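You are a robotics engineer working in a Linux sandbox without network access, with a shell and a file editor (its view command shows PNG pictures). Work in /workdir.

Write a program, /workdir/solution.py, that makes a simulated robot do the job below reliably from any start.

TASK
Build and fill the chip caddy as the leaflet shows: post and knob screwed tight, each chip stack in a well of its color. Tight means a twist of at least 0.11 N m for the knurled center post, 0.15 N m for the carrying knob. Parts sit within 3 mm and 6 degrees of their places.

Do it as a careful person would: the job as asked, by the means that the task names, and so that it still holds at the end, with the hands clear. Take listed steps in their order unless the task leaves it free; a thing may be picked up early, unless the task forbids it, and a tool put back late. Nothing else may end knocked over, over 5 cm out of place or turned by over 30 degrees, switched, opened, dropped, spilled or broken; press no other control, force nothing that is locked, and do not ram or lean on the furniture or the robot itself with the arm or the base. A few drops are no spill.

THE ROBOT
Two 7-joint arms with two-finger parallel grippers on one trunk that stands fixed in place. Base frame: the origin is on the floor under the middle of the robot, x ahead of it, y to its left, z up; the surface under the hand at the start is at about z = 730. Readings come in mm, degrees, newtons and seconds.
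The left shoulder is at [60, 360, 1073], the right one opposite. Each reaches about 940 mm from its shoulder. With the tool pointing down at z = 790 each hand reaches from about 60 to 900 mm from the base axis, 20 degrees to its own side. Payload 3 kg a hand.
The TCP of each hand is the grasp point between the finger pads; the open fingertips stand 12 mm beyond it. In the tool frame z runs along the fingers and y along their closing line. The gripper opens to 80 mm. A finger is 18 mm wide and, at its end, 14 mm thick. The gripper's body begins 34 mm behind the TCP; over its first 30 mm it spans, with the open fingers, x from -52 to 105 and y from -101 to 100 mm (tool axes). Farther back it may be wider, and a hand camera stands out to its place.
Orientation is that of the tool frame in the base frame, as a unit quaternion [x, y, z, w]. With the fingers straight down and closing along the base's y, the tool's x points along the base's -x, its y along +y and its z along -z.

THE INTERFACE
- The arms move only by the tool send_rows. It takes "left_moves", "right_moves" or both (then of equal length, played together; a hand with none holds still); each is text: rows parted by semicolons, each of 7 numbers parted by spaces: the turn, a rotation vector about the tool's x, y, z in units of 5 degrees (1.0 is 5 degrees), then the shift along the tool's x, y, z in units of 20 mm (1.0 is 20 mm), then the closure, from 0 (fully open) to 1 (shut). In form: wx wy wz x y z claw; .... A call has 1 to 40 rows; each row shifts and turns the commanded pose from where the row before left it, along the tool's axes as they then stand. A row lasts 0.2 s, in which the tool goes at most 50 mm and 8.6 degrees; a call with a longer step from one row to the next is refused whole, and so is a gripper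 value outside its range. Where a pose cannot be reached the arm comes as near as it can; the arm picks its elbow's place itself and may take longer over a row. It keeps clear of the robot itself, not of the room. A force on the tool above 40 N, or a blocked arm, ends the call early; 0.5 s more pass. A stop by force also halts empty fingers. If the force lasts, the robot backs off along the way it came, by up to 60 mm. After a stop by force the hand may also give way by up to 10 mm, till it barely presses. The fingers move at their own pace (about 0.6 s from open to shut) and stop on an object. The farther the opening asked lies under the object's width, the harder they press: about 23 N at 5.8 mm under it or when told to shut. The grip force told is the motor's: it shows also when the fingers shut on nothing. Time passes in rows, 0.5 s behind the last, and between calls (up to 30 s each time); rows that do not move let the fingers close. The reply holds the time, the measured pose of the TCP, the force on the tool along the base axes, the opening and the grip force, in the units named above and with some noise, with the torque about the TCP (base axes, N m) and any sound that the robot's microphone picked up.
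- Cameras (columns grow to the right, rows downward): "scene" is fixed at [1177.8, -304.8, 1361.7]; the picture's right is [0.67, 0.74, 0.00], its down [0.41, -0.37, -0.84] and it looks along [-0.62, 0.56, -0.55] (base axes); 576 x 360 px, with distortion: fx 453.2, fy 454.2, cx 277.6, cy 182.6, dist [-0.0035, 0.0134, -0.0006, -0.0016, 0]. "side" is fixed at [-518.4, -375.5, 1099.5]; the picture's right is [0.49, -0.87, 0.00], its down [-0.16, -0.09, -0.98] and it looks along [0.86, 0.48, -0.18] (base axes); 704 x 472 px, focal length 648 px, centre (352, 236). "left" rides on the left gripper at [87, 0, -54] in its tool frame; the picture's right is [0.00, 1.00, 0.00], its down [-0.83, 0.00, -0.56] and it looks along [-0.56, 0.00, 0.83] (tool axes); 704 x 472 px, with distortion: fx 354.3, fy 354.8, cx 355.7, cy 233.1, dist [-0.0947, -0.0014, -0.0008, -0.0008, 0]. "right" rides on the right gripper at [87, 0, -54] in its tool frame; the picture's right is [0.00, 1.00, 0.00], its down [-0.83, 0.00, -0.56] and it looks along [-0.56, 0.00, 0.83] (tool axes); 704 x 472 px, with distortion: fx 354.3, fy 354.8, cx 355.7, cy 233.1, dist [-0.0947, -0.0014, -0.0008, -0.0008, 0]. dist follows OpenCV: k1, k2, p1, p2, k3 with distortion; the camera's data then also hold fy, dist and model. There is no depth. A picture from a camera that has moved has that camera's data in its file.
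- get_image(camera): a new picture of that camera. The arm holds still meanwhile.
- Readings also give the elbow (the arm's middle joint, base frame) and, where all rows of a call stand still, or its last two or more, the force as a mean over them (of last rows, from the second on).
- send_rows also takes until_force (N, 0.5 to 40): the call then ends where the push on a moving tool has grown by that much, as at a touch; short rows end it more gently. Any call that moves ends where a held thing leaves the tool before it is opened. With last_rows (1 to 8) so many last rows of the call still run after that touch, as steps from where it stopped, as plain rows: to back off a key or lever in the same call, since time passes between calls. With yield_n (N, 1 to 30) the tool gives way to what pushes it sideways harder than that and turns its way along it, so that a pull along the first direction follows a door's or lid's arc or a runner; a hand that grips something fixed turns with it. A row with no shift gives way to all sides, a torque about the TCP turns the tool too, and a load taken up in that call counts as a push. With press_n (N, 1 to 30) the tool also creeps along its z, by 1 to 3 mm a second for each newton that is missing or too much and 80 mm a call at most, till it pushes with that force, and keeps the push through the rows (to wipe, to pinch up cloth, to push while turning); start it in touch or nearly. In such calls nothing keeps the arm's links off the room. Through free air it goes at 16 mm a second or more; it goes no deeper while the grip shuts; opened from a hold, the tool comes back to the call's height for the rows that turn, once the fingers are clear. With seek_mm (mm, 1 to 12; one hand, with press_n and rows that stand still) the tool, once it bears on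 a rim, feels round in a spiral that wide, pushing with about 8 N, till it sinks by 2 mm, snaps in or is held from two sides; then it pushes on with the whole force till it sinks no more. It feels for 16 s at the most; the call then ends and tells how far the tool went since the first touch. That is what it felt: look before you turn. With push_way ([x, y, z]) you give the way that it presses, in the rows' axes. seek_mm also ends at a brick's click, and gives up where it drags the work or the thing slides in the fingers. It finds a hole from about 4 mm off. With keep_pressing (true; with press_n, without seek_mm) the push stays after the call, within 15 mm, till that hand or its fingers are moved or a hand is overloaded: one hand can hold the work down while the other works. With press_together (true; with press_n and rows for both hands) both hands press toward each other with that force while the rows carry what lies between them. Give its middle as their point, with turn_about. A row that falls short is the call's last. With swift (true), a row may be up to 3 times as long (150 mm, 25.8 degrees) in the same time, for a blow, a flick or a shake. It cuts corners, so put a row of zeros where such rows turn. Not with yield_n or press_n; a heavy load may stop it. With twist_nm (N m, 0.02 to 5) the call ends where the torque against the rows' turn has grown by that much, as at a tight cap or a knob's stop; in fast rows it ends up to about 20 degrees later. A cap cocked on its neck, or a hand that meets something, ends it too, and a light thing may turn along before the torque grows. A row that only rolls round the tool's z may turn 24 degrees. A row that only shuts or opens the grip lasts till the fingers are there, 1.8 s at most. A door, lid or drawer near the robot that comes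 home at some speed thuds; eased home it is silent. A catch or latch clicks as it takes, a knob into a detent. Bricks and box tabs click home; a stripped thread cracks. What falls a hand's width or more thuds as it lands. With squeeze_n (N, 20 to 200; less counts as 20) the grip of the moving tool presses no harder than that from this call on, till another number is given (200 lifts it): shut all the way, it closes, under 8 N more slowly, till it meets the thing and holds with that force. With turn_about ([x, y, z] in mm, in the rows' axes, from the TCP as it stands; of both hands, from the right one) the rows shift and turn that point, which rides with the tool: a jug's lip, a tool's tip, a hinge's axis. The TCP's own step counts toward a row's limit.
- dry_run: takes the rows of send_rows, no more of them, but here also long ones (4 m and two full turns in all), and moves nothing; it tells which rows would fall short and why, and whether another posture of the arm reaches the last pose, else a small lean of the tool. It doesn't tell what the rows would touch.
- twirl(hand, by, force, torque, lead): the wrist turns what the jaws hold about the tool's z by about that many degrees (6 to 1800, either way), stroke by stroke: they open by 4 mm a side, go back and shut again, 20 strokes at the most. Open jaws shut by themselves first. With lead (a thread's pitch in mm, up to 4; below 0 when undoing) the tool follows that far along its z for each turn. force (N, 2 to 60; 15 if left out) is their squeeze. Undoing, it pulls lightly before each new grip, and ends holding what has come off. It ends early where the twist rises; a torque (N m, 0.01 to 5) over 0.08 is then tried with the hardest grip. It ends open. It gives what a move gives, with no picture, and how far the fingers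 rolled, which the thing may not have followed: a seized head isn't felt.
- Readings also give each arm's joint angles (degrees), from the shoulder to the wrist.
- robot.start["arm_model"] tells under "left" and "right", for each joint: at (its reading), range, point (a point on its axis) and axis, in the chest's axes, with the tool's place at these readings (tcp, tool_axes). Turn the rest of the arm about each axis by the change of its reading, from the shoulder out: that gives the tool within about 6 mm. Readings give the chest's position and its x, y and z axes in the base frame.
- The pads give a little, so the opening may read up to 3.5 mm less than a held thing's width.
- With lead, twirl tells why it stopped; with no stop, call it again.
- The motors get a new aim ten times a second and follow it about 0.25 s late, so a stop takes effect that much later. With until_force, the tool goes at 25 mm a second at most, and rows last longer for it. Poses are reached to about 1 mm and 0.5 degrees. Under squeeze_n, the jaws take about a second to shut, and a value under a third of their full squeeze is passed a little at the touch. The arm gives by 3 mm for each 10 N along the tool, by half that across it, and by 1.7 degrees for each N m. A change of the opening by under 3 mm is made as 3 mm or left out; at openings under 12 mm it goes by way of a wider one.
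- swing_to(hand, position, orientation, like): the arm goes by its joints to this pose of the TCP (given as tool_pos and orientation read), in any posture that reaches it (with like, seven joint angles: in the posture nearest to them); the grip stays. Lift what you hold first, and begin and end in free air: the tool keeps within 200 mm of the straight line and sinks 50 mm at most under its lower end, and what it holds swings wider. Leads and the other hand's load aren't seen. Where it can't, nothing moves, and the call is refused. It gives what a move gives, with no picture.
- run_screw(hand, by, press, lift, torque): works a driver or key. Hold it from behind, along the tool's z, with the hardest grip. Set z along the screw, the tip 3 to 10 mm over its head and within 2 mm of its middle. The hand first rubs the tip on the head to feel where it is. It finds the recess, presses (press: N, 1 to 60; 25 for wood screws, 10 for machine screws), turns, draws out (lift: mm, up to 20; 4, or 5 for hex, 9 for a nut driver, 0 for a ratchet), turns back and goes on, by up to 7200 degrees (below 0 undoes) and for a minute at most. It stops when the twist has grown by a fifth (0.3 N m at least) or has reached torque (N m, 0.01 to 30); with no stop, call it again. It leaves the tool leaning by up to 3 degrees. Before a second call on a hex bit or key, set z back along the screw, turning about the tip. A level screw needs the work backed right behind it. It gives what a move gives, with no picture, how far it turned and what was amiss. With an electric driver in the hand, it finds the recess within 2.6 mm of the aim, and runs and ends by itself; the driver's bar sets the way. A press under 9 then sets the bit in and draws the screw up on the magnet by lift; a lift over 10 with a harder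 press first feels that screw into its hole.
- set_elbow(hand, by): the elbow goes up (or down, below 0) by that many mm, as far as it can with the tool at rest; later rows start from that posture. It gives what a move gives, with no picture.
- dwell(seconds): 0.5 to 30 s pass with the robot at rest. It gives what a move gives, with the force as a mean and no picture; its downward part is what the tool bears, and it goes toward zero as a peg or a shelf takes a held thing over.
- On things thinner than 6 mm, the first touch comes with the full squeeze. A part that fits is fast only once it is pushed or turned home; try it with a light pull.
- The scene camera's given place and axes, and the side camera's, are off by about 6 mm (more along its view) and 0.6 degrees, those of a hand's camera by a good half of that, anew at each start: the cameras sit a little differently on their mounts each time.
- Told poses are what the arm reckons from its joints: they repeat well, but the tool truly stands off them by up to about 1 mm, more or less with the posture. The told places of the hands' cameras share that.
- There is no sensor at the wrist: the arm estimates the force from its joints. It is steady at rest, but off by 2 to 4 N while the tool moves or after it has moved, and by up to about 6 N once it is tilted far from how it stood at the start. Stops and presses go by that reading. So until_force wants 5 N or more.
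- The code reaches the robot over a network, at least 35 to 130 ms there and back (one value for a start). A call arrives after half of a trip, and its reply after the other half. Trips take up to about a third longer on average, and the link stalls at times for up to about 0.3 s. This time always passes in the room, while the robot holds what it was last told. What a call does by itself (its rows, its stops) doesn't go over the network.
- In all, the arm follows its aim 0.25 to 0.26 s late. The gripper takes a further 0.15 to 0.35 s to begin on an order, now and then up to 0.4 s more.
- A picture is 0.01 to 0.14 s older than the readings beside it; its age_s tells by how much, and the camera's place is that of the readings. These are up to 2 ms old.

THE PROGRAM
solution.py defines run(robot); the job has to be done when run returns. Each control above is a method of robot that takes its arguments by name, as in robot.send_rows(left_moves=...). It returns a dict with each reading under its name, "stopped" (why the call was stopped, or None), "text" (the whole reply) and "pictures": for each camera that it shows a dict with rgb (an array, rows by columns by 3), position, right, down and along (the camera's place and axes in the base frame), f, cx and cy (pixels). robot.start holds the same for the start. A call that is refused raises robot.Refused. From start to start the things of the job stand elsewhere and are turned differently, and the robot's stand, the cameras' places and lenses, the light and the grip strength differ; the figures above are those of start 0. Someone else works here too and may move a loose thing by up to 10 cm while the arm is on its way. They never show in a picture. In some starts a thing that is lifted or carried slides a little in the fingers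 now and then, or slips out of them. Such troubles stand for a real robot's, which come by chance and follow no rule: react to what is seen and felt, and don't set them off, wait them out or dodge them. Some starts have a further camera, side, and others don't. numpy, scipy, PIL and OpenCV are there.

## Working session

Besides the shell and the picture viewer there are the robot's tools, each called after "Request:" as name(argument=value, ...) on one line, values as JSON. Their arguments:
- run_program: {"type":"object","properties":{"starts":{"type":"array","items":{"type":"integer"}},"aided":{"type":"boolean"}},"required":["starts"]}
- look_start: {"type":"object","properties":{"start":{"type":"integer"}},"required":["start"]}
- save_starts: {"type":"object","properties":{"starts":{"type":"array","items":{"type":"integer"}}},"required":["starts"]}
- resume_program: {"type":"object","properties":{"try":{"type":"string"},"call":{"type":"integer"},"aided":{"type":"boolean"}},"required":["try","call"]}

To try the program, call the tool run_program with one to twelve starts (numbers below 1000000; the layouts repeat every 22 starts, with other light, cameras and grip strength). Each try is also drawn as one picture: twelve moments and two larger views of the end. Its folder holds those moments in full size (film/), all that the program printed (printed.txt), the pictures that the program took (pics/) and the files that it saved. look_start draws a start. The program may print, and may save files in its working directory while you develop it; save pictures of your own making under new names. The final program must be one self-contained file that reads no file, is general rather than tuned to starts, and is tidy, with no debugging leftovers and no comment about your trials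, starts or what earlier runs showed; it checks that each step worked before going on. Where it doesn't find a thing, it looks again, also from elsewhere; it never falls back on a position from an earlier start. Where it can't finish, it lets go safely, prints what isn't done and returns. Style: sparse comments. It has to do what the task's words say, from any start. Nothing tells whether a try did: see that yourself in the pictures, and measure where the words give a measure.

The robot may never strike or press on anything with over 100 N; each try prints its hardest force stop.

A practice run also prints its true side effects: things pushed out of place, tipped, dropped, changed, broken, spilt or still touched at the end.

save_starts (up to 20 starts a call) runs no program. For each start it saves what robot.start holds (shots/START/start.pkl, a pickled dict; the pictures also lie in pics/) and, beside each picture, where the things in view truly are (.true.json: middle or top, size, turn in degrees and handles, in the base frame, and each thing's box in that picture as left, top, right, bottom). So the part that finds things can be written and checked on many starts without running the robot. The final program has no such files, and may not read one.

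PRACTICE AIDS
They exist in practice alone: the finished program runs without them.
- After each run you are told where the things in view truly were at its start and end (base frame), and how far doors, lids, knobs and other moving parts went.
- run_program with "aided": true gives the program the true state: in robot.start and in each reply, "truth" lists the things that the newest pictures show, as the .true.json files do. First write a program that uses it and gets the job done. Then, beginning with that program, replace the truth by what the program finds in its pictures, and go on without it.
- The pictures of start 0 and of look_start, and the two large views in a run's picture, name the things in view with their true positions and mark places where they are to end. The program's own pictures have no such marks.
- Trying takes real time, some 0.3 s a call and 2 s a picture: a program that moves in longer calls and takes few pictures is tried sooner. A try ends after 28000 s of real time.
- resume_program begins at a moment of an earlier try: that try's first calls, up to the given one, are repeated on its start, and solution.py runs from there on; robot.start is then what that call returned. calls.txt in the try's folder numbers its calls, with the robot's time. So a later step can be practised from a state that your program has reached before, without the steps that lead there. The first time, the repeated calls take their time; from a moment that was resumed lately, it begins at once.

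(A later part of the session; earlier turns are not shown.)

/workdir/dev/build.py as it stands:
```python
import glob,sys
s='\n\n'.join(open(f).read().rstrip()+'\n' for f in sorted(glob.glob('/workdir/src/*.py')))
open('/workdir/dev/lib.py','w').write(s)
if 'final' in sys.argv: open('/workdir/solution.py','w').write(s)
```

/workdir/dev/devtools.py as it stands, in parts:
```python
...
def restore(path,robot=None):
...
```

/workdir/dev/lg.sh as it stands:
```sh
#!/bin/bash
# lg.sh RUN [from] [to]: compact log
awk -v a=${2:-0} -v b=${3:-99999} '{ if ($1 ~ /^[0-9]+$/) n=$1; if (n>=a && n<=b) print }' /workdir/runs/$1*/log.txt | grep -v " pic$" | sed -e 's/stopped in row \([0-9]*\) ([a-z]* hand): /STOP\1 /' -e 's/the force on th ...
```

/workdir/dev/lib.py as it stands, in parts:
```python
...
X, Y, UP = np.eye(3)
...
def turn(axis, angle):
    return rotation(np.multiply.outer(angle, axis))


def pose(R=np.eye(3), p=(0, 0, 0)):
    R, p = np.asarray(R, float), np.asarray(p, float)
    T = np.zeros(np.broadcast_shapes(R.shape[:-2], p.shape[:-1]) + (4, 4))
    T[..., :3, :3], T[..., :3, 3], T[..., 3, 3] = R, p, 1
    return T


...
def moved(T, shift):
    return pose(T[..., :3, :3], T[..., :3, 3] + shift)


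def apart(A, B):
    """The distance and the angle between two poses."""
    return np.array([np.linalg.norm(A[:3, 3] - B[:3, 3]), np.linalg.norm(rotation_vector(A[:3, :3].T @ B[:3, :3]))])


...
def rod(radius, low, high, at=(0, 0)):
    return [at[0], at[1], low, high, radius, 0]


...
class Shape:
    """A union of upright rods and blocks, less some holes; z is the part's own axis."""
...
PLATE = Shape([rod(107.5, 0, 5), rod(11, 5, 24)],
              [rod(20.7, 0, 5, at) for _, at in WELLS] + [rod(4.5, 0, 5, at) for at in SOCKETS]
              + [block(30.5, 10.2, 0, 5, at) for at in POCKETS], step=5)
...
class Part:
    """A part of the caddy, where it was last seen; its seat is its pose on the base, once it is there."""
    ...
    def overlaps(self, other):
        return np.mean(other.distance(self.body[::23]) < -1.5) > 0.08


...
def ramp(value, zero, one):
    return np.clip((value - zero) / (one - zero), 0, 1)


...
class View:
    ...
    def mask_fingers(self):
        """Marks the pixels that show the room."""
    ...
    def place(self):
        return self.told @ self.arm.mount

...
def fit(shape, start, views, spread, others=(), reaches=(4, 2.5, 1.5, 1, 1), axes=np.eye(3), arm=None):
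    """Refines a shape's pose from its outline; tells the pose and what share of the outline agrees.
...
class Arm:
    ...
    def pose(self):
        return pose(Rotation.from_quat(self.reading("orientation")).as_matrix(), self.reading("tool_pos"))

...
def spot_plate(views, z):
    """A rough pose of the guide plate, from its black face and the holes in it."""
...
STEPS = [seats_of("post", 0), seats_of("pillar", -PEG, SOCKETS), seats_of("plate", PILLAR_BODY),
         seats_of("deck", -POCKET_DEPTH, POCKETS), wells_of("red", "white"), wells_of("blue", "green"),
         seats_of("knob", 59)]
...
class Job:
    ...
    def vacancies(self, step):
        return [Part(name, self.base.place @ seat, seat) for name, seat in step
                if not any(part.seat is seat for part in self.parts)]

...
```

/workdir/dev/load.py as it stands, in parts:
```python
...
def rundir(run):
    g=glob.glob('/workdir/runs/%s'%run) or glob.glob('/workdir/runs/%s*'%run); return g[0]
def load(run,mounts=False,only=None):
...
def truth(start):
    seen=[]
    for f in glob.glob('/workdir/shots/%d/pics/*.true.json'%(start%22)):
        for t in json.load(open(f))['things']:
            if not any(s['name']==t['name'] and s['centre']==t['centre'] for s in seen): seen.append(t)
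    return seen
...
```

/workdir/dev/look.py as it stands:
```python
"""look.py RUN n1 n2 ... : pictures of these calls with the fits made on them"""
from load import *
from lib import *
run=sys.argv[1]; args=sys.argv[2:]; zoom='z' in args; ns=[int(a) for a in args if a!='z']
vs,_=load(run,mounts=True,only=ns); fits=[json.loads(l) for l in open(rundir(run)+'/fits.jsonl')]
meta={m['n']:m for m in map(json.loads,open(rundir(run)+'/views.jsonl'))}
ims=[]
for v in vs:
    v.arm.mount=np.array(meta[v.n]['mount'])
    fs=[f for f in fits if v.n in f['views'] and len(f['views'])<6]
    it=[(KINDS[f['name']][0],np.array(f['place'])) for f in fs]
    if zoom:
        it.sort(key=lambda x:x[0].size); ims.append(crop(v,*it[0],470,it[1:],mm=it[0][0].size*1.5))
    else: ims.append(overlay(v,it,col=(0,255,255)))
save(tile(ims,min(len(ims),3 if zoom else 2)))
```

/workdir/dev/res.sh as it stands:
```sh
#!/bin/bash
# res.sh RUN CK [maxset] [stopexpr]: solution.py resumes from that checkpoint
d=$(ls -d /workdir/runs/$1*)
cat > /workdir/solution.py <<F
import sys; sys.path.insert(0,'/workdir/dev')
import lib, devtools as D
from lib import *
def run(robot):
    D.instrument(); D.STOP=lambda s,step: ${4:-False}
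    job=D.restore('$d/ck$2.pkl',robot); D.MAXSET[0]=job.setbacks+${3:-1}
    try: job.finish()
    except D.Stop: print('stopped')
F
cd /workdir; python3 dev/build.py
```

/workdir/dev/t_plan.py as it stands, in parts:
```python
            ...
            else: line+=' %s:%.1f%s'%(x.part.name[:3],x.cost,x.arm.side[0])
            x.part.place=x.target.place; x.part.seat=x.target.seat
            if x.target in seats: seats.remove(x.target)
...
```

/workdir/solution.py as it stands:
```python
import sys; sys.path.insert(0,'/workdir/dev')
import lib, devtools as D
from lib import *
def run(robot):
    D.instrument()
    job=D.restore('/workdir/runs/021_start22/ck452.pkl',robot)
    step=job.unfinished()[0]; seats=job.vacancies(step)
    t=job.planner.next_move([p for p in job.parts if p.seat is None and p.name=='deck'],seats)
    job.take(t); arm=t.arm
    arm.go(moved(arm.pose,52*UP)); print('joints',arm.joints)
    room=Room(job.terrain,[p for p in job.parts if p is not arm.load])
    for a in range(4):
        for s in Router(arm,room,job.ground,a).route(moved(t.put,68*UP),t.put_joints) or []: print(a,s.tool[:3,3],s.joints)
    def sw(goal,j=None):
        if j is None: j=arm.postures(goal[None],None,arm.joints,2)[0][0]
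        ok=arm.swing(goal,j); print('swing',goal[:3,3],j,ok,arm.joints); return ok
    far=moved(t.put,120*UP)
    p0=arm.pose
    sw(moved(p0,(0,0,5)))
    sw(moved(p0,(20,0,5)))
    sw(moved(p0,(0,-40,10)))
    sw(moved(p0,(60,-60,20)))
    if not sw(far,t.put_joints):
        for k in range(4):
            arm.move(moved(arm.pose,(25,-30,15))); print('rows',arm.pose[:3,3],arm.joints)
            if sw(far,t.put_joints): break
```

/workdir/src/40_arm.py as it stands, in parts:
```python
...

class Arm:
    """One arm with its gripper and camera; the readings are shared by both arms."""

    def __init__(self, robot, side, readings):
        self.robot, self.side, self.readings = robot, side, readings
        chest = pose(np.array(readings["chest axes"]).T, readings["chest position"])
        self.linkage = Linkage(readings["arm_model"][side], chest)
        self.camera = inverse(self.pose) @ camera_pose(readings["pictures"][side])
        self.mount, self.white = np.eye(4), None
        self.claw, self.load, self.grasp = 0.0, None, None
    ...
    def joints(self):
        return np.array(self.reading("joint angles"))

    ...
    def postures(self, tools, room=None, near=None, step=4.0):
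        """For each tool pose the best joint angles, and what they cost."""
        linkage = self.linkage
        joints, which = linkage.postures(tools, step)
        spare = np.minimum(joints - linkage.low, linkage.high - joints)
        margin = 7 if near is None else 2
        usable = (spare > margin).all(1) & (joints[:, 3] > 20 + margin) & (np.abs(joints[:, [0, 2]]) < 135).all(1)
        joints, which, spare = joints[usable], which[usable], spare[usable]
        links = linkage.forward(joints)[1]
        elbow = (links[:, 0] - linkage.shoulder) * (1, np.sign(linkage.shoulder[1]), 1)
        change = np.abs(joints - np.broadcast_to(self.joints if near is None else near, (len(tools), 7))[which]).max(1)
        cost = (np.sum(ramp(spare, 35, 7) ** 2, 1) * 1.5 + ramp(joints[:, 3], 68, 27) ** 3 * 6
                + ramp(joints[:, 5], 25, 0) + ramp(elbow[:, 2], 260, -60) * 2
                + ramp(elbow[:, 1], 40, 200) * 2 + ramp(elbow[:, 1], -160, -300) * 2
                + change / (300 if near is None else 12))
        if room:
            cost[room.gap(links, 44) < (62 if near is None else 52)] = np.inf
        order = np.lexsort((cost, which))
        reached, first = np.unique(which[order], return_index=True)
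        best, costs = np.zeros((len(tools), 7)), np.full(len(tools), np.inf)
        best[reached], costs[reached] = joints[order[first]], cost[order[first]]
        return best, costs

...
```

```bash
cd /workdir; python3 - <<'E'
import re
s=open('src/40_arm.py').read()
old=s[s.index("        spare = np.minimum(joints - linkage.low"):s.index("        joints, which, spare = joints[usable]")]
new='''        spare = np.minimum(joints - linkage.low, linkage.high - joints)
        margin = 7 if near is None else 2
        usable = ((spare > margin) & (joints > EASY_JOINTS[0] + margin) & (joints < EASY_JOINTS[1] - margin)).all(1)
'''
s=s.replace(old,new)
s=s.replace('''class Arm:
''','''# The joints are kept between these angles: the elbow stays bent and the wrist does not flip over.
EASY_JOINTS = np.array([[-140, -180, -140, 20, -140, -8, -360], [140, 180, 140, 168, 140, 180, 360]])


class Arm:
''',1)
s=s.replace("+ ramp(joints[:, 5], 25, 0) + ramp(elbow","+ ramp(joints[:, 5], 25, 0) + ramp(joints[:, 3], 148, 162) * 2 + ramp(elbow")
open('src/40_arm.py','w').write(s)
s=open('dev/t_plan.py').read()
s=s.replace("            x.part.place=x.target.place;","            with open('/tmp/joints.txt','a') as f: print(s,x.part.name[:3],*x.pick_joints.round(),*x.put_joints.round(),file=f)\n            x.part.place=x.target.place;")
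open('dev/t_plan.py','w').write(s)
E
sed -n 28,52p src/40_arm.py; python3 dev/build.py; cd dev; rm -f /tmp/joints.txt; export OMP_NUM_THREADS=1 OPENBLAS_NUM_THREADS=1
time (timeout 570 python3 t_plan.py $(seq 22 32) > /tmp/a.txt 2>&1 & timeout 570 python3 t_plan.py $(seq 33 43) > /tmp/b.txt 2>&1; wait); cat /tmp/a.txt /tmp/b.txt | grep -v "^    " | sed 's/  */ /g'
```

```text
    @property
    def opening(self):
        return self.reading("grip_width")

    def postures(self, tools, room=None, near=None, step=4.0):
        """For each tool pose the best joint angles, and what they cost."""
        linkage = self.linkage
        joints, which = linkage.postures(tools, step)
        spare = np.minimum(joints - linkage.low, linkage.high - joints)
        margin = 7 if near is None else 2
        usable = ((spare > margin) & (joints > EASY_JOINTS[0] + margin) & (joints < EASY_JOINTS[1] - margin)).all(1)
        joints, which, spare = joints[usable], which[usable], spare[usable]
        links = linkage.forward(joints)[1]
        elbow = (links[:, 0] - linkage.shoulder) * (1, np.sign(linkage.shoulder[1]), 1)
        change = np.abs(joints - np.broadcast_to(self.joints if near is None else near, (len(tools), 7))[which]).max(1)
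        cost = (np.sum(ramp(spare, 35, 7) ** 2, 1) * 1.5 + ramp(joints[:, 3], 68, 27) ** 3 * 6
                + ramp(joints[:, 5], 25, 0) + ramp(joints[:, 3], 148, 162) * 2 + ramp(elbow[:, 2], 260, -60) * 2
                + ramp(elbow[:, 1], 40, 200) * 2 + ramp(elbow[:, 1], -160, -300) * 2
                + change / (300 if near is None else 12))
        if room:
            cost[room.gap(links, 44) < (62 if near is None else 52)] = np.inf
        order = np.lexsort((cost, which))
        reached, first = np.unique(which[order], return_index=True)
        best, costs = np.zeros((len(tools), 7)), np.full(len(tools), np.inf)
== 22
 knob [670. 77. 758.] t89 l c11.2 lean64 h54 tilts 26/64 -> seat 2s
== 23
 post [758. -35. 752.] t74 r c7.9 lean100 h47 tilts 26/10 -> [536. 48. 751.] t90 15s
 post [536. 48. 751.] t90 l c6.3 lean75 h47 tilts 15/75 -> seat 0s
 pillar [717. -30. 747.] t89 r c9.4 lean58 h25 tilts 31/58 -> seat 2s
 knob [836. -39. 752.] t70 r c6.2 lean115 h27 tilts 45/35 -> [416. 24. 756.] t80 5s
== 24
 pillar [ 698. -114. 738.] t89 r c6.6 lean100 h34 tilts 9/10 -> [ 476. -132. 737.] t90 12s
 pillar [ 476. -132. 737.] t90 r c9.3 lean64 h37 tilts 26/64 -> [548. -24. 765.] t0 10s
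 green stack [853. 16. 781.] t0 l c6.8 lean25 h76 tilts 25/25 -> seat 4s
== 25
 pillar [713. 26. 765.] t0 l c3.0 lean0 h34 tilts 0/0 -> [272. -96. 756.] t0 6s
 post [749. 24. 751.] t90 l c4.5 lean-90 h18 tilts 0/0 -> [608. 24. 751.] t90 16s
 post [608. 24. 751.] t90 l c6.6 lean75 h47 tilts 15/75 -> seat 0s
 pillar [627. -76. 737.] t90 r c9.0 lean70 h37 tilts 20/70 -> seat 5s
 pillar [799. 74. 765.] t0 l c12.0 lean45 h37 tilts 45/45 -> seat 2s
 white stack [ 762. -104. 750.] t90 r c7.2 lean64 h42 tilts 27/64 -> [404. 24. 781.] t0 11s
 knob [864. -11. 752.] t69 r c6.2 lean-15 h54 tilts 54/15 -> seat 0s
== 26
 post [671. -97. 742.] t90 l c10.7 lean75 h47 tilts 15/75 -> seat 2s
 white stack [745. -5. 781.] t0 l c1.9 lean0 h70 tilts 0/0 -> [524. 48. 781.] t0 13s
 green stack [796. 56. 781.] t0 l c2.3 lean-15 h70 tilts 15/15 -> [488. -84. 772.] t0 15s
 pillar [862. 0. 756.] t0 l c7.3 lean38 h37 tilts 38/38 -> seat 3s
 pillar [690. -59. 740.] t99 r c18.5 lean76 h37 tilts 9/76 -> [608. -24. 765.] t0 7s
 red stack [917. 133. 750.] t90 l c7.4 lean-64 h76 tilts 26/64 -> [404. 12. 781.] t0 6s
 knob [831. -62. 751.] t70 r c5.6 lean100 h54 tilts 31/20 -> [344. 12. 755.] t80 5s
== 27
 pillar [711. 86. 765.] t0 l c2.9 lean0 h34 tilts 0/0 -> [548. 144. 765.] t0 11s
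 post [772. 87. 751.] t90 l c5.7 lean115 h25 tilts 25/25 -> [464. 12. 742.] t90 8s
 post [464. 12. 742.] t90 l c8.1 lean75 h47 tilts 15/75 -> seat 9s
 pillar [671. 67. 746.] t90 l c7.3 lean64 h37 tilts 26/64 -> seat 1s
 knob [860. 129. 750.] t92 l c5.9 lean115 h51 tilts 23/35 -> [464. 120. 756.] t80 3s
== 28
 white stack [749. 76. 781.] t0 l c1.5 lean0 h64 tilts 0/0 -> [284. -84. 772.] t0 10s
 post [724. 21. 752.] t90 l c11.2 lean90 h58 tilts 0/90 -> seat 9s
 pillar [595. -61. 738.] t89 r c11.1 lean70 h37 tilts 21/70 -> seat 4s
 pillar [656. -62. 738.] t91 r c11.6 lean70 h37 tilts 21/70 -> seat 3s
 knob [807. 20. 756.] t80 l c4.7 lean115 h27 tilts 35/35 -> [404. 24. 756.] t80 6s
== 29
 post [649. 14. 753.] t87 l c6.8 lean82 h25 tilts 5/8 -> [524. 60. 751.] t90 13s
 post [524. 60. 751.] t90 l c6.4 lean75 h47 tilts 15/75 -> seat 0s
== 30
 knob [741. 16. 751.] t93 r c8.2 lean-45 h51 tilts 48/45 -> [284. -24. 763.] t0 14s
 post [767. 48. 752.] t92 r c11.5 lean115 h12 tilts 24/25 -> [428. -24. 743.] t90 10s
 post [428. -24. 743.] t90 l c6.6 lean75 h47 tilts 15/75 -> seat 0s
 pillar [519. -8. 739.] t92 l c12.3 lean64 h34 tilts 24/64 -> seat 3s
== 31
 post [610. 53. 751.] t90 l c7.9 lean115 h18 tilts 25/25 -> [500. -24. 742.] t90 8s
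 pillar [615. -10. 737.] t91 r c11.8 lean70 h37 tilts 21/70 -> seat 3s
 blue stack [918. 364. 750.] t90 l c11.3 lean64 h70 tilts 26/64 -> seat 12s
== 32
 pillar [638. -61. 737.] t89 r c11.1 lean70 h37 tilts 21/70 -> seat 3s
 knob [814. -52. 751.] t69 r c5.7 lean100 h54 tilts 31/20 -> [464. 36. 755.] t80 5s
== 33
 post [756. -36. 743.] t88 r c7.0 lean-82 h12 tilts 9/8 -> [488. -84. 742.] t90 13s
 post [488. -84. 742.] t90 l c6.5 lean70 h47 tilts 20/70 -> seat 5s
 pillar [651. -60. 737.] t91 r c8.8 lean70 h37 tilts 21/70 -> seat 3s
 blue stack [925. 312. 750.] t90 l c8.8 lean70 h76 tilts 20/70 -> [464. 36. 780.] t0 8s
 knob [857. -45. 751.] t69 l c18.2 lean38 h54 tilts 36/38 -> seat 3s
== 34
 post [570. -92. 742.] t90 l c10.6 lean60 h29 tilts 30/60 -> seat 9s
 pillar [622. -68. 737.] t89 r c8.7 lean70 h37 tilts 21/70 -> seat 10s
 pillar [773. -61. 738.] t91 r c9.5 lean70 h37 tilts 21/70 -> seat 9s
 pillar [506. -61. 738.] t88 r c8.7 lean70 h37 tilts 22/70 -> [548. -12. 765.] t0 10s
 knob [736. 9. 756.] t80 l c6.9 lean60 h51 tilts 25/60 -> seat 0s
== 35
 white stack [751. 77. 781.] t0 l c1.5 lean0 h64 tilts 0/0 -> [284. -72. 772.] t0 17s
 post [742. -24. 752.] t90 l c11.6 lean90 h58 tilts 0/90 -> seat 12s
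 pillar [592. 46. 746.] t90 r c9.1 lean70 h37 tilts 20/70 -> seat 5s
 knob [805. -4. 756.] t80 r c6.7 lean45 h51 tilts 35/45 -> seat 0s
== 36
 post [635. -39. 751.] t90 l c12.0 lean82 h58 tilts 24/82 -> seat 5s
 pillar [843. -21. 765.] t0 r c12.5 lean70 h37 tilts 70/70 -> seat 4s
 white stack [915. 223. 763.] t71 l c4.7 lean-82 h54 tilts 27/8 -> [344. 24. 759.] t90 13s
 white stack [344. 24. 759.] t90 r c6.6 lean-45 h76 tilts 45/45 -> seat 0s
 blue stack [809. 361. 774.] t45 l c6.6 lean70 h42 tilts 25/70 -> [404. 24. 781.] t0 7s
 knob [522. -44. 749.] t91 l c7.6 lean64 h54 tilts 27/64 -> seat 1s
== 37
 post [563. 22. 751.] t89 l c6.2 lean75 h58 tilts 14/75 -> seat 0s
 pillar [536. -64. 737.] t91 r c8.3 lean70 h37 tilts 21/70 -> seat 2s
 deck [279. 385. 741.] t91 r c12.6 lean64 h75 tilts 25/64 -> [392. 36. 784.] t0 5s
 green stack [ 691. -107. 750.] t90 r c6.7 lean-64 h76 tilts 26/64 -> seat 4s
 blue stack [857. 383. 751.] t89 l c9.2 lean70 h76 tilts 22/70 -> [464. 36. 781.] t0 11s
== 38
 post [628. 59. 743.] t88 r c8.4 lean115 h18 tilts 27/25 -> [416. 12. 742.] t90 14s
 post [416. 12. 742.] t90 l c6.4 lean75 h47 tilts 15/75 -> seat 0s
 pillar [746. 38. 737.] t90 r c10.0 lean70 h37 tilts 20/70 -> seat 5s
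 deck [347. 401. 783.] t0 r c6.1 lean30 h75 tilts 30/30 -> seat 0s
 knob [612. 115. 758.] t88 l c7.0 lean115 h27 tilts 27/35 -> [344. 120. 755.] t80 6s
== 39
 post [613. 62. 751.] t90 l c8.3 lean-38 h58 tilts 52/38 -> seat 4s
 pillar [688. -15. 737.] t91 l c8.8 lean70 h37 tilts 21/70 -> seat 1s
 deck [308. 402. 745.] t85 r c8.5 lean70 h58 tilts 16/70 -> [452. 84. 783.] t0 5s
 blue stack [928. 376. 750.] t90 l c10.9 lean64 h64 tilts 26/64 -> seat 7s
== 40
 post [596. -88. 751.] t92 r c8.5 lean70 h58 tilts 23/70 -> seat 2s
 pillar [ 807. -111. 738.] t89 r c12.6 lean70 h34 tilts 21/70 -> seat 9s
 pillar [ 525. -110. 738.] t92 r c14.8 lean-45 h37 tilts 47/45 -> seat 7s
 blue stack [731. -63. 781.] t0 r c2.0 lean0 h64 tilts 0/0 -> [ 476. -132. 772.] t0 7s
 pillar [846. -46. 765.] t0 r c7.0 lean-25 h34 tilts 25/25 -> seat 3s
 deck [315. 289. 782.] t17 r c4.6 lean-25 h68 tilts 8/25 -> [368. -12. 784.] t0 5s
 green stack [ 676. -149. 751.] t89 l c13.5 lean64 h64 tilts 28/64 -> seat 27s
 green stack [ 675. -149. 751.] t89 r c6.2 lean58 h42 tilts 32/58 -> [368. -24. 781.] t0 14s
 knob [578. -22. 760.] t93 l c3.5 lean-82 h27 tilts 11/2 -> [428. -12. 756.] t80 5s
== 41
 post [701. 26. 752.] t89 r c15.0 lean75 h58 tilts 14/75 -> seat 6s
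 pillar [699. -67. 738.] t90 l c6.8 lean-100 h34 tilts 10/10 -> [548. 0. 747.] t90 11s
 pillar [548. 0. 747.] t90 l c8.3 lean64 h30 tilts 26/64 -> seat 4s
 white stack [843. 251. 781.] t0 l c2.4 lean15 h70 tilts 15/15 -> [548. 36. 781.] t0 10s
 red stack [825. 149. 781.] t0 l c2.3 lean-15 h54 tilts 15/15 -> [284. -84. 772.] t0 9s
 deck [319. 348. 746.] t86 r c8.9 lean52 h68 tilts 35/52 -> [368. 36. 784.] t0 5s
 blue stack [ 636. -102. 751.] t90 r c9.3 lean-58 h76 tilts 32/58 -> seat 7s
== 42
 white stack [751. 176. 782.] t0 l c1.4 lean0 h70 tilts 0/0 -> [548. 144. 782.] t0 5s
 knob [823. 102. 772.] t0 l c2.4 lean30 h54 tilts 30/30 -> [284. 24. 763.] t0 5s
 post [739. 112. 752.] t90 l c11.8 lean82 h58 tilts 11/82 -> seat 7s
== 43
 post [506. -58. 742.] t90 l c16.8 lean76 h58 tilts 14/76 -> seat 2s
 pillar [597. -22. 746.] t91 l c11.5 lean60 h34 tilts 29/60 -> seat 1s
 white stack [ 790. -106. 750.] t90 r c12.2 lean60 h76 tilts 30/60 -> seat 7s
 blue stack [931. 308. 750.] t90 l c12.8 lean58 h76 tilts 32/58 -> seat 11s
 knob [875. 0. 751.] t70 r c6.5 lean-30 h51 tilts 40/30 -> seat 0s
real	7m34.681s
user	13m47.314s
sys	0m6.616s
```

```bash
cd /workdir; dev/res.sh 021 452 2; cd dev; python3 - <<'E'
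import numpy as np
from load import *
from lib import *
J=np.array([[float(x) for x in l.split()[2:]] for l in open('/tmp/joints.txt')]).reshape(-1,7)
for q in (0,1,5,50,95,99,100): print(q,np.percentile(J,q,0))
for s in range(22,44):
    P=[Part(*p) for p in pickle.load(open('found%d.pkl'%s,'rb'))]
    for i,a in enumerate(P):
        for b in P[:i]:
            if a.overlaps(b) or b.overlaps(a): print(s,a.name,a.centre,b.name,b.centre)
print([(t['name'],t['centre']) for t in truth(40) if 'green' in t['name']])
E
```

```text
0 [-112.  -23.  -77.   38. -132.    8. -189.]
1 [ -33.67   16.    -49.01   48.   -119.     15.33 -169.  ]
5 [ -19.35   20.    -31.     58.    -69.     23.   -129.  ]
50 [ 17.  38.   3. 112.  -2.  36.  -9.]
95 [ 45.    68.    46.   143.    72.35  66.    71.  ]
99 [ 63.67  76.34  57.34 152.   122.    94.67  91.  ]
100 [ 85.  91. 129. 158. 133. 113. 111.]
[('green chip stack', [824.0, 27.0, 780.0]), ('green chip stack', [675.0, -149.0, 749.0])]
```

Request:
resume_program(try="021_start22", call=452)

```text
start 22: the program ran to its end; ended at 909 s after 153 calls; force stops 0; side effects: none; picture: runs/025_start22/film.png
truly, at the start (base frame, mm): caddy base middle [588.0, 255.0, 755.0], turned 0.0 degrees; brass pillar middle [779.0, 6.0, 755.0], turned 14.0 degrees; brass pillar middle [650.0, 22.0, 764.0], turned 4.0 degrees; brass pillar middle [740.0, 20.0, 764.0], turned -178.0 degrees; brass pillar middle [743.0, 82.0, 764.0], turned 49.0 degrees; guide plate middle [370.0, 127.0, 751.0], turned 0.0 degrees; white chip stack middle [852.0, 267.0, 780.0], turned -54.0 degrees; red chip stack middle [751.0, 343.0, 780.0], turned 47.0 degrees; green chip stack middle [855.0, 96.0, 780.0], turned 84.0 degrees;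 blue chip stack middle [751.0, 199.0, 780.0], turned 141.0 degrees; white chip stack middle [751.0, 127.0, 780.0], turned -172.0 degrees; red chip stack middle [824.0, 199.0, 780.0], turned -125.0 degrees; green chip stack middle [751.0, 271.0, 780.0], turned -78.0 degrees; blue chip stack middle [857.0, 367.0, 780.0], turned -3.0 degrees; purple card deck middle [295.0, 358.0, 783.0], turned 157.0 degrees; purple card deck middle [411.0, 320.0, 783.0], turned 0.0 degrees
truly, at the end (base frame, mm): caddy base middle [587.0, 255.0, 755.0], turned 13.0 degrees; brass pillar middle [509.0, 201.0, 778.0], turned -150.0 degrees; brass pillar middle [665.0, 309.0, 778.0], turned -155.0 degrees; brass pillar middle [641.0, 177.0, 778.0], turned -126.0 degrees; brass pillar middle [533.0, 333.0, 778.0], turned -133.0 degrees; guide plate middle [587.0, 255.0, 808.0], turned -168.0 degrees; white chip stack middle [663.0, 271.0, 792.0], turned 35.0 degrees; red chip stack middle [546.0, 189.0, 792.0], turned 15.0 degrees; green chip stack middle [855.0, 96.0, 780.0], turned 84.0 degrees; blue chip stack middle [751.0, 199.0, 780.0], turned 141.0 degrees; white chip stack middle [511.0, 237.0, 792.0], turned 85.0 degrees; red chip stack middle [630.0, 321.0, 792.0], turned -34.0 degrees; green chip stack middle [751.0, 271.0, 780.0], turned -78.0 degrees; blue chip stack middle [857.0, 367.0, 780.0], turned -3.0 degrees; purple card deck middle [593.0, 226.0, 795.0], turned -168.0 degrees; purple card deck middle [581.0, 284.0, 795.0], turned 12.0 degrees
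Setback: the white stack did not stay where it was put.
Setback: the base was not found.
Setback: the base was not found.
stopped
```

```bash
cd /workdir; grep -A12 "== 40" /tmp/b.txt | cut -c1-150; W=200 dev/lg.sh 025 | grep -v "^ [0-9]* . \(swing\|n[0-9]* t\)" | cut -c1-150 | tail -64
```

```text
== 40
   post [596. -88. 751.] t92 r c8.5 lean70 h58 tilts 23/70 -> seat 2s
   pillar [ 807. -111.  738.] t89 r c12.6 lean70 h34 tilts 21/70 -> seat 9s
   pillar [ 525. -110.  738.] t92 r c14.8 lean-45 h37 tilts 47/45 -> seat 7s
   blue stack [731. -63. 781.] t0 r c2.0 lean0 h64 tilts 0/0 -> [ 476. -132.  772.] t0 7s
   pillar [846. -46. 765.] t0 r c7.0 lean-25 h34 tilts 25/25 -> seat 3s
   deck [315. 289. 782.] t17 r c4.6 lean-25 h68 tilts 8/25 -> [368. -12. 784.] t0 5s
   green stack [ 676. -149.  751.] t89 l c13.5 lean64 h64 tilts 28/64 -> seat 27s
   green stack [ 675. -149.  751.] t89 r c6.2 lean58 h42 tilts 32/58 -> [368. -24. 781.] t0 14s
   knob [578. -22. 760.] t93 l c3.5 lean-82 h27 tilts 11/2 -> [428. -12. 756.] t80 5s
    pil:1.1l pla:1.3l dec:1.4l dec:0.5l red:1.2l whi:1.5l whi:2.3l red:2.7l blu:1.3l blu:3.9l gre:3.1l kno:3.0l 85s
== 41
   post [701.  26. 752.] t89 r c15.0 lean75 h58 tilts 14/75 -> seat 6s
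CHECKPOINT 452 clock 2
TAKE deck [296.3 358.1 784.6] tilt0 right cost6.2 lean-0 h80 tilts 30/30 -> seat [593.3 224.9 795.9]
 there deck True q0.77 col0.67 c=[294.6 357.8 784.6] tilt0.0 moved=[-1.7 -0.3 -0. ] 0.3deg err=[ 0.4 0.2 -1.6]
 459 r n20 U t686 p=[294.3 357.2 822.4] F=[1.4, -0.8, -1.7] w=68.0/0.1 (5s)
 load deck True q0.83 col0.60 c=[294.9 359.1 818.8] tilt0.4 moved=[ 0.5 1.9 -1. ] 0.6deg err=[ 0.1 -1.1 -35.8]
 load deck True q0.87 col0.66 c=[592.3 224.6 865.5] tilt0.5 moved=[ 0. -0.4 -0.1] 0.1deg err=[-181.3 95.4 -82.5]
 caddy plate True q0.63 col0.62 c=[587.1 255.1 809.1] tilt0.1 moved=[-0.4 0.6 0.4] 0.1deg err=[-217.1 -128.1 -58.1]
 468 r n36 U t703 p=[594. 222.7 843.9] F=[-0.1, -0.1, -1.4] w=57.8/21.1 STOP31 touch (21s)
 469 r n9 U t705 p=[593.3 223. 834.4] F=[-0.6, -1.2, 1.5] w=57.8/20.9 STOP9 touch (9s)
 LOWER True off=[-0.4 -0.4 -0.1]
 caddy plate True q0.68 col0.62 c=[587. 253.9 809.2] tilt0.1 moved=[-0.1 -1.2 0.1] 0.0deg err=[-217. -126.9 -58.2]
 seated deck True q0.88 col0.70 c=[592.4 225.5 795.7] tilt0.6 moved=[-0.4 1.1 -0.6] 0.6deg err=[-181.4 94.5 -12.7]
CHECKPOINT 473 clock 92
TAKE red stack [751.6 342.1 781.6] tilt0 left cost1.7 lean0 h76 tilts 0/0 -> seat [544.5 187.6 793.3]
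 there red stack True q0.65 col0.51 c=[751.3 341.6 781.6] tilt0.0 moved=[-0.3 -0.5 -0. ] 0.0deg err=[-0.3 1.4 -1.6]
 479 l n20 U t724 p=[751.1 341.6 818.6] F=[0.0, 0.2, 0.4] w=48.9/0.0 (7s)
 load red stack True q0.62 col0.67 c=[750.5 341.8 814.6] tilt0.9 moved=[-0.8 0.1 -1.3] 0.9deg err=[ 0.5 1.2 -34.6]
 load red stack True q0.82 col0.58 c=[543.8 187. 862. ] tilt0.4 moved=[-0.7 -0.6 1.4] 0.8deg err=[207.2 12. -82. ]
 caddy plate True q0.62 col0.70 c=[587. 253.8 808.9] tilt0.1 moved=[ 0.1 -0.1 -0.3] 0.0deg err=[-217. -126.8 -57.9]
 489 l n36 U t742 p=[545.9 188.2 830.7] F=[-0.2, -1.5, -2.2] w=39.2/20.9 STOP35 touch (20s)
 LOWER True off=[ 0.1 -0. 0.4]
 caddy plate True q0.60 col0.73 c=[587.2 253.8 808.9] tilt0.1 moved=[0.1 0. 0. ] 0.1deg err=[-217.2 -126.8 -57.9]
 seated red stack True q0.87 col0.78 c=[544.5 187.3 795. ] tilt0.1 moved=[-0.1 -0.3 2. ] 0.1deg err=[206.5 11.7 -15. ]
CHECKPOINT 493 clock 174
TAKE white stack [751.8 126.3 781.6] tilt0 left cost1.7 lean0 h70 tilts 0/0 -> seat [510.5 236.6 793.1]
 there white stack True q0.75 col0.86 c=[750.9 124.7 781.6] tilt0.0 moved=[-0.9 -1.5 -0. ] 0.0deg err=[ 0.1 2.3 -1.6]
 497 l n20 U t756 p=[750.2 124.7 812.5] F=[-0.3, -0.4, -1.6] w=48.9/0.1 (6s)
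 load white stack True q0.72 col0.72 c=[750.2 124.1 816.8] tilt0.6 moved=[-0.7 -0.1 -0.4] 0.4deg err=[ 0.8 2.9 -36.8]
 load white stack True q0.91 col0.77 c=[509.5 236.9 862.3] tilt0.5 moved=[-0.2 0.2 0.3] 0.7deg err=[241.5 34.1 -82.3]
 caddy plate True q0.62 col0.70 c=[587.2 253.9 809.4] tilt0.1 moved=[0. 0.1 0.5] 0.1deg err=[-217.2 -126.9 -58.4]
 506 l n36 U t773 p=[511.5 236.5 825.2] F=[-0.8, -1.5, -3.1] w=38.3/20.8 STOP35 touch (23s)
 LOWER True off=[-0.3 0.8 0.1]
 caddy plate True q0.64 col0.65 c=[587.1 254. 809.4] tilt0.1 moved=[-0.1 0.1 -0.1] 0.0deg err=[-217.1 -127. -58.4]
 seated white stack True q0.90 col0.32 c=[509.7 237.3 795.5] tilt0.5 moved=[-0.7 0.7 2.1] 0.5deg err=[241.3 33.7 -15.5]
CHECKPOINT 510 clock 249
TAKE red stack [824.8 197.8 781.6] tilt0 left cost2.5 lean0 h76 tilts 0/0 -> seat [628.6 319.1 793.5]
 there red stack True q0.65 col0.71 c=[824.2 198.5 781.6] tilt0.0 moved=[-0.5 0.7 -0. ] 0.0deg err=[-0.2 0.5 -1.6]
 514 l n20 U t786 p=[824.4 197.8 819.1] F=[-0.4, -1.5, 0.9] w=48.9/0.1 (5s)
 load red stack True q0.78 col0.68 c=[824.5 198. 815.5] tilt0.8 moved=[ 0.4 -1. -1.8] 0.8deg err=[ -0.5 1. -35.5]
 load red stack True q0.77 col0.70 c=[627.9 319.7 862. ] tilt1.0 moved=[-0.9 -0.4 0.7] 0.4deg err=[123.1 23.3 -82. ]
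 caddy plate True q0.61 col0.69 c=[587.2 254.2 808.7] tilt0.1 moved=[ 0.1 0.2 -0.6] 0.0deg err=[-217.2 -127.2 -57.7]
 523 l n36 U t803 p=[629.6 319.7 840.6] F=[1.3, -1.3, -3.6] w=39.2/21.2 STOP29 touch (12s)
 524 l n9 U t805 p=[629.6 318.3 831.1] F=[-0.2, -0.7, -3.9] w=39.2/21.5 STOP9 touch (8s)
 LOWER True off=[ 0.8 -0.5 0.1]
 caddy plate True q0.66 col0.72 c=[587.4 254.6 808.7] tilt0.1 moved=[ 0.3 0.3 -0. ] 0.1deg err=[-217.4 -127.6 -57.7]
 seated red stack True q0.82 col0.72 c=[628.6 319.4 795. ] tilt0.2 moved=[-0.4 -0.2 2.2] 0.2deg err=[122.4 23.6 -15. ]
CHECKPOINT 528 clock 317
TAKE white stack [852.6 265.6 781.6] tilt0 left cost2.9 lean15 h70 tilts 15/15 -> seat [663. 270.6 792.9]
 there white stack True q0.86 col0.48 c=[853. 265.5 781.6] tilt0.0 moved=[ 0.3 -0.1 0. ] 0.0deg err=[-1. 1.5 -1.6]
 532 l n20 U t820 p=[852.5 264.3 812.9] F=[0.4, -0.5, 0.9] w=48.9/0.0 (6s)
 load white stack True q0.85 col0.59 c=[852.9 265.8 816.4] tilt0.2 moved=[ 0.3 0.3 -0.5] 0.2deg err=[ -0.9 1.2 -36.4]
 load white stack True q0.79 col0.58 c=[660.9 271.4 862.1] tilt0.2 moved=[-0.8 0.2 0.6] 0.4deg err=[ 90.1 -0.4 -82.1]
 caddy plate True q0.64 col0.74 c=[587.8 254.3 808.3] tilt0.1 moved=[ 0.3 -0.2 -0.4] 0.0deg err=[-217.8 -127.3 -57.3]
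 542 l n36 U t837 p=[664. 268.8 825.5] F=[1.4, -0.5, -1.6] w=38.9/20.7 STOP34 touch (28s)
 LOWER True off=[-0.3 0.4 1.9]
 caddy plate True q0.67 col0.71 c=[587.7 254.6 808.7] tilt0.1 moved=[-0.1 0.3 0.4] 0.1deg err=[-217.7 -127.6 -57.7]
 seated white stack False q0.86 col0.02 c=[661.4 271.9 797.5] tilt0.7 moved=[0. 1.8 4.2] 0.7deg err=[ 89.6 -0.9 -17.5]
 caddy plate False q0.39 col0.76 c=[587.7 254.6 808.7] tilt0.1 moved=[0. 0. 0.] 0.0deg err=[-217.7 -127.6 -57.7]
TROUBLE the white stack did not stay where it was put ['advance', 'put', 'confirm']
 caddy plate False q0.39 col0.75 c=[587.7 254.6 808.7] tilt0.1 moved=[0. 0. 0.] 0.0deg err=[-217.7 -127.6 -57.7]
 caddy plate False q0.30 col0.73 c=[588. 254.6 809.7] tilt0.1 moved=[0. 0. 0.] 0.0deg err=[-218. -127.6 -58.7]
 caddy plate False q0.29 col0.72 c=[588. 254.6 809.7] tilt0.1 moved=[0. 0. 0.] 0.0deg err=[-218. -127.6 -58.7]
 caddy plate False q0.29 col0.72 c=[588. 254.4 809.5] tilt0.1 moved=[0. 0. 0.] 0.0deg err=[-218. -127.4 -58.5]
```

```bash
cd /workdir; W=120 dev/lg.sh 025 543 560; grep " pic$" runs/025*/log.txt | tr -d '\n' | sed 's/ l pic//g;s/ r pic/r/g'; cd dev; python3 look.py 025 546 548 550 553
```

```text
 543 l n1 t839 p=[664.2 267.7 826. ] F=[-1.8, -0.1, -0.5] w=44.8/0.1 (3s)
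 544 l n5 t840 p=[664. 268.1 895.5] F=[-0.9, -0.5, -1.5] w=44.8/0.0 (2s)
 545 l n1 t841 p=[664. 268. 895.8] F=[-0.6, -0.5, -0.7] w=79.9/0.0 (1s)
 caddy plate True q0.67 col0.71 c=[587.7 254.6 808.7] tilt0.1 moved=[-0.1 0.3 0.4] 0.1deg err=[-217.7 -127.6 -57.7]
 seated white stack False q0.86 col0.02 c=[661.4 271.9 797.5] tilt0.7 moved=[0. 1.8 4.2] 0.7deg err=[ 89.6 -0.9 -17.5]
 547 l swing n0 t843 p=[661.1 271.3 922.7] F=[0.3, -2.3, -0.4] w=79.9/0.0 (2s)
 549 l swing n0 t846 p=[661.3 271.5 922.3] F=[-0.6, -0.8, -0.2] w=79.9/0.1 (4s)
 551 l n1 t847 p=[661.3 272.1 950.6] F=[0.2, 0.5, -0.8] w=79.9/0.1 (1s)
 552 l swing n0 t853 p=[661.5 271.3 951.2] F=[1.0, -0.2, 0.4] w=79.9/0.1 (8s)
 553 l n2 t854 p=[660.8 272.3 922.8] F=[-0.2, -0.3, 2.4] w=79.9/0.1 (1s)
 caddy plate False q0.39 col0.76 c=[587.7 254.6 808.7] tilt0.1 moved=[0. 0. 0.] 0.0deg err=[-217.7 -127.6 -57.7]
TROUBLE the white stack did not stay where it was put ['advance', 'put', 'confirm']
 555 l n1 t855 p=[660.8 272.4 930.6] F=[1.9, -0.1, -0.7] w=79.9/0.1 (1s)
 556 l swing n0 t858 p=[ 375.6 329.4 1061.6] F=[1.7, -1.3, 0.4] w=79.9/0.0 (4s)
 558 l swing n0 t859 p=[ 375.2 199.5 1061.3] F=[0.5, 0.3, 0.5] w=79.9/0.1 (2s)
 560 l swing n0 t860 p=[ 374.5 69.6 1061.7] F=[1.4, 1.2, 1.2] w=79.9/0.1 (2s)
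 457r 462r 466r 473r 477 482 486 493 495 500 504 510 512 517 521 528 530 535 539 546 548 550 554 557 559 561 563 565 567 569 571 573 575 577 579 581 583 585 587 589 591 593 595 597 599 601 603 605
```

```bash
cd /workdir/dev; python3 look.py 025 546 548 550 554
```

```text
(no output)
```

View /workdir/v/m.png

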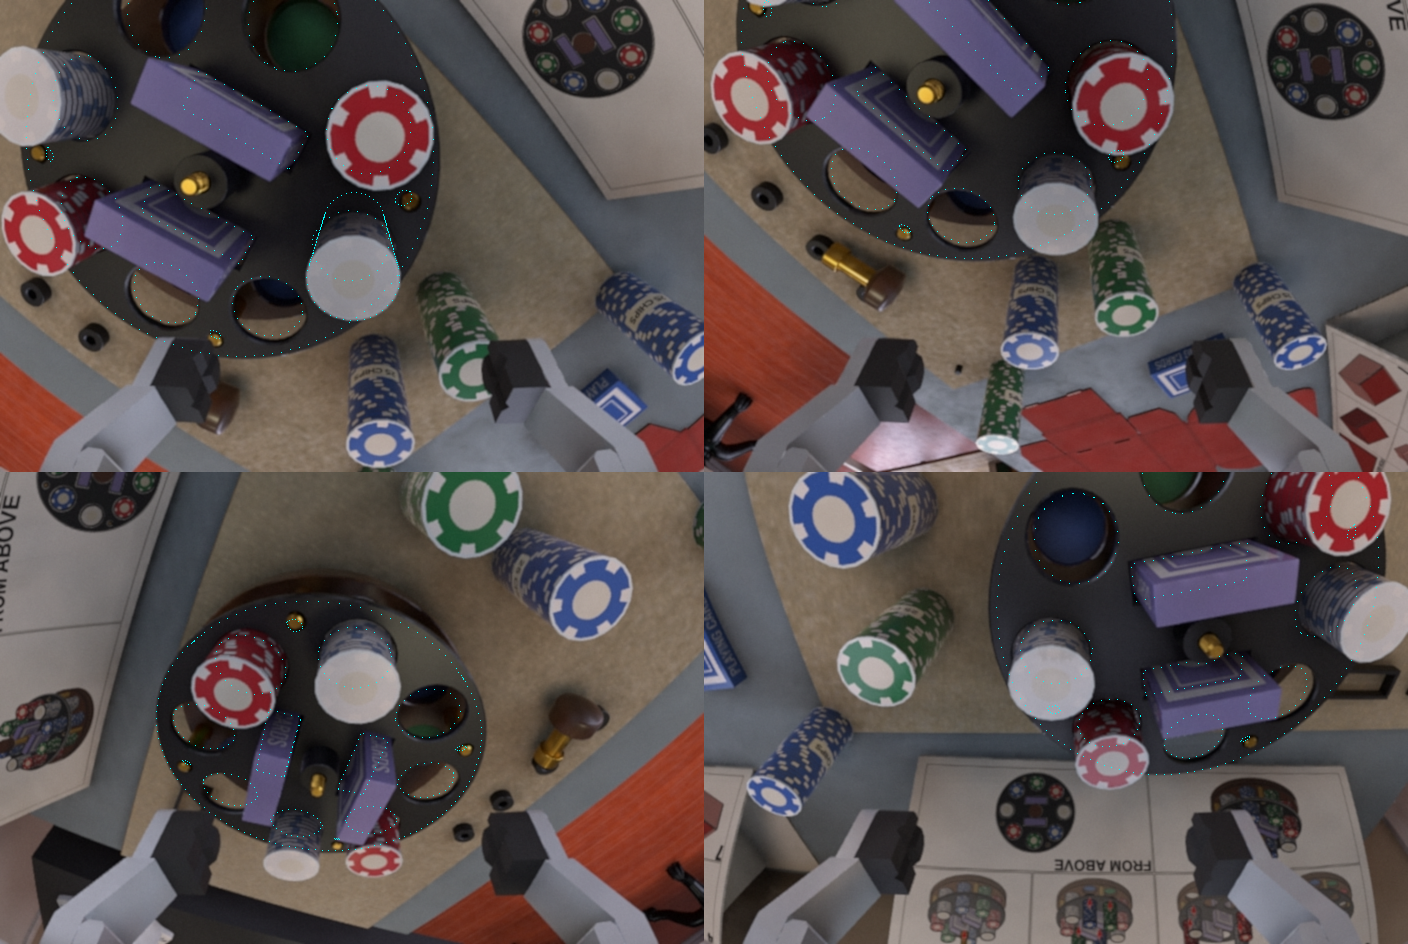

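```bash
cd /workdir/dev; cat > t_pl.py <<'E'
from load import *
from lib import *
import devtools as D,time
job=D.restore(rundir('025')+'/ck528.pkl')
vs,arms=load('025',mounts=True); arms['left'].white=job.left.white; arms['right'].white=job.right.white
for v in vs: v.mask_fingers()
V={v.n:v for v in vs}
w=[p for p in job.parts if p.name=='white stack' and p.seat is None][0]; s=job.vacancies(STEPS[4])[0]; w.place,w.seat=s.place,s.seat
g=job.guide; others=[p for p in job.parts if p is not g and p is not job.base]
RIM=Shape([rod(107.5,0,5)],step=5)
for name,views in (('546',[V[546]]),('548',[V[548]]),('550',[V[550]]),('554',[V[554]]),('gl',[V[548],V[550],V[554]]),('sur',[V[n] for n in range(557,582,2)])):
    for sh in (PLATE,RIM):
        out=[]
        for dx,a in ((0,0),(3,0),(12,0),(25,0),(50,0),(0,8),(0,22),(0,45)):
            T=moved(g.place@pose(turn(UP,a)),(dx*.6,-dx*.8,0))
            pl,q=fit(sh,T,views,[4,4,.5,.01,.01,4/1.5],others,[6,4,2.5,1.5,1,1])
            out.append('%.2f(%.0f,%.0f)'%(q,*apart(pl,g.place)))
        print(name,' '.join(out))
r=spot_plate([V[n] for n in range(557,582,2)],g.place[2,3]); print(apart(r,g.place))
E
python3 t_pl.py
```

```text
546 0.67(0,0) 0.66(0,0) 0.66(0,0) 0.06(24,0) 0.06(48,1) 0.67(0,0) 0.33(0,21) 0.47(0,45)
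546 0.88(0,0) 0.87(0,0) 0.89(1,1) 0.09(23,0) 0.10(52,0) 0.87(1,8) 0.89(0,22) 0.88(0,45)
548 0.67(0,0) 0.66(0,0) 0.68(1,0) 0.07(24,1) 0.06(49,1) 0.66(0,0) 0.32(0,21) 0.54(0,45)
548 0.83(1,0) 0.81(1,0) 0.15(12,0) 0.16(23,0) 0.13(46,0) 0.81(1,8) 0.82(1,22) 0.83(1,45)
550 0.64(1,0) 0.65(1,0) 0.64(1,0) 0.13(24,0) 0.07(51,2) 0.65(1,0) 0.36(1,21) 0.55(1,45)
550 0.80(1,0) 0.80(1,0) 0.80(1,0) 0.15(25,0) 0.12(53,0) 0.80(1,8) 0.79(1,22) 0.80(1,45)
554 0.61(1,0) 0.60(1,0) 0.58(1,0) 0.06(22,3) 0.08(50,1) 0.35(1,3) 0.25(1,21) 0.43(1,45)
554 0.75(1,0) 0.76(1,0) 0.75(1,1) 0.09(27,0) 0.17(53,0) 0.76(1,8) 0.75(1,22) 0.75(1,45)
gl 0.61(1,0) 0.62(1,0) 0.61(1,0) 0.08(23,3) 0.06(51,0) 0.62(1,0) 0.30(1,21) 0.47(1,45)
gl 0.78(1,10) 0.79(1,11) 0.77(1,10) 0.11(23,1) 0.11(52,0) 0.78(1,18) 0.78(1,33) 0.78(1,55)
sur 0.64(1,0) 0.64(1,0) 0.63(1,0) 0.10(22,1) 0.08(52,1) 0.64(1,0) 0.32(1,21) 0.47(1,45)
sur 0.72(1,8) 0.72(1,7) 0.73(1,1) 0.12(26,0) 0.13(52,0) 0.72(1,1) 0.72(1,15) 0.72(1,37)
[0.6 0.3]
```

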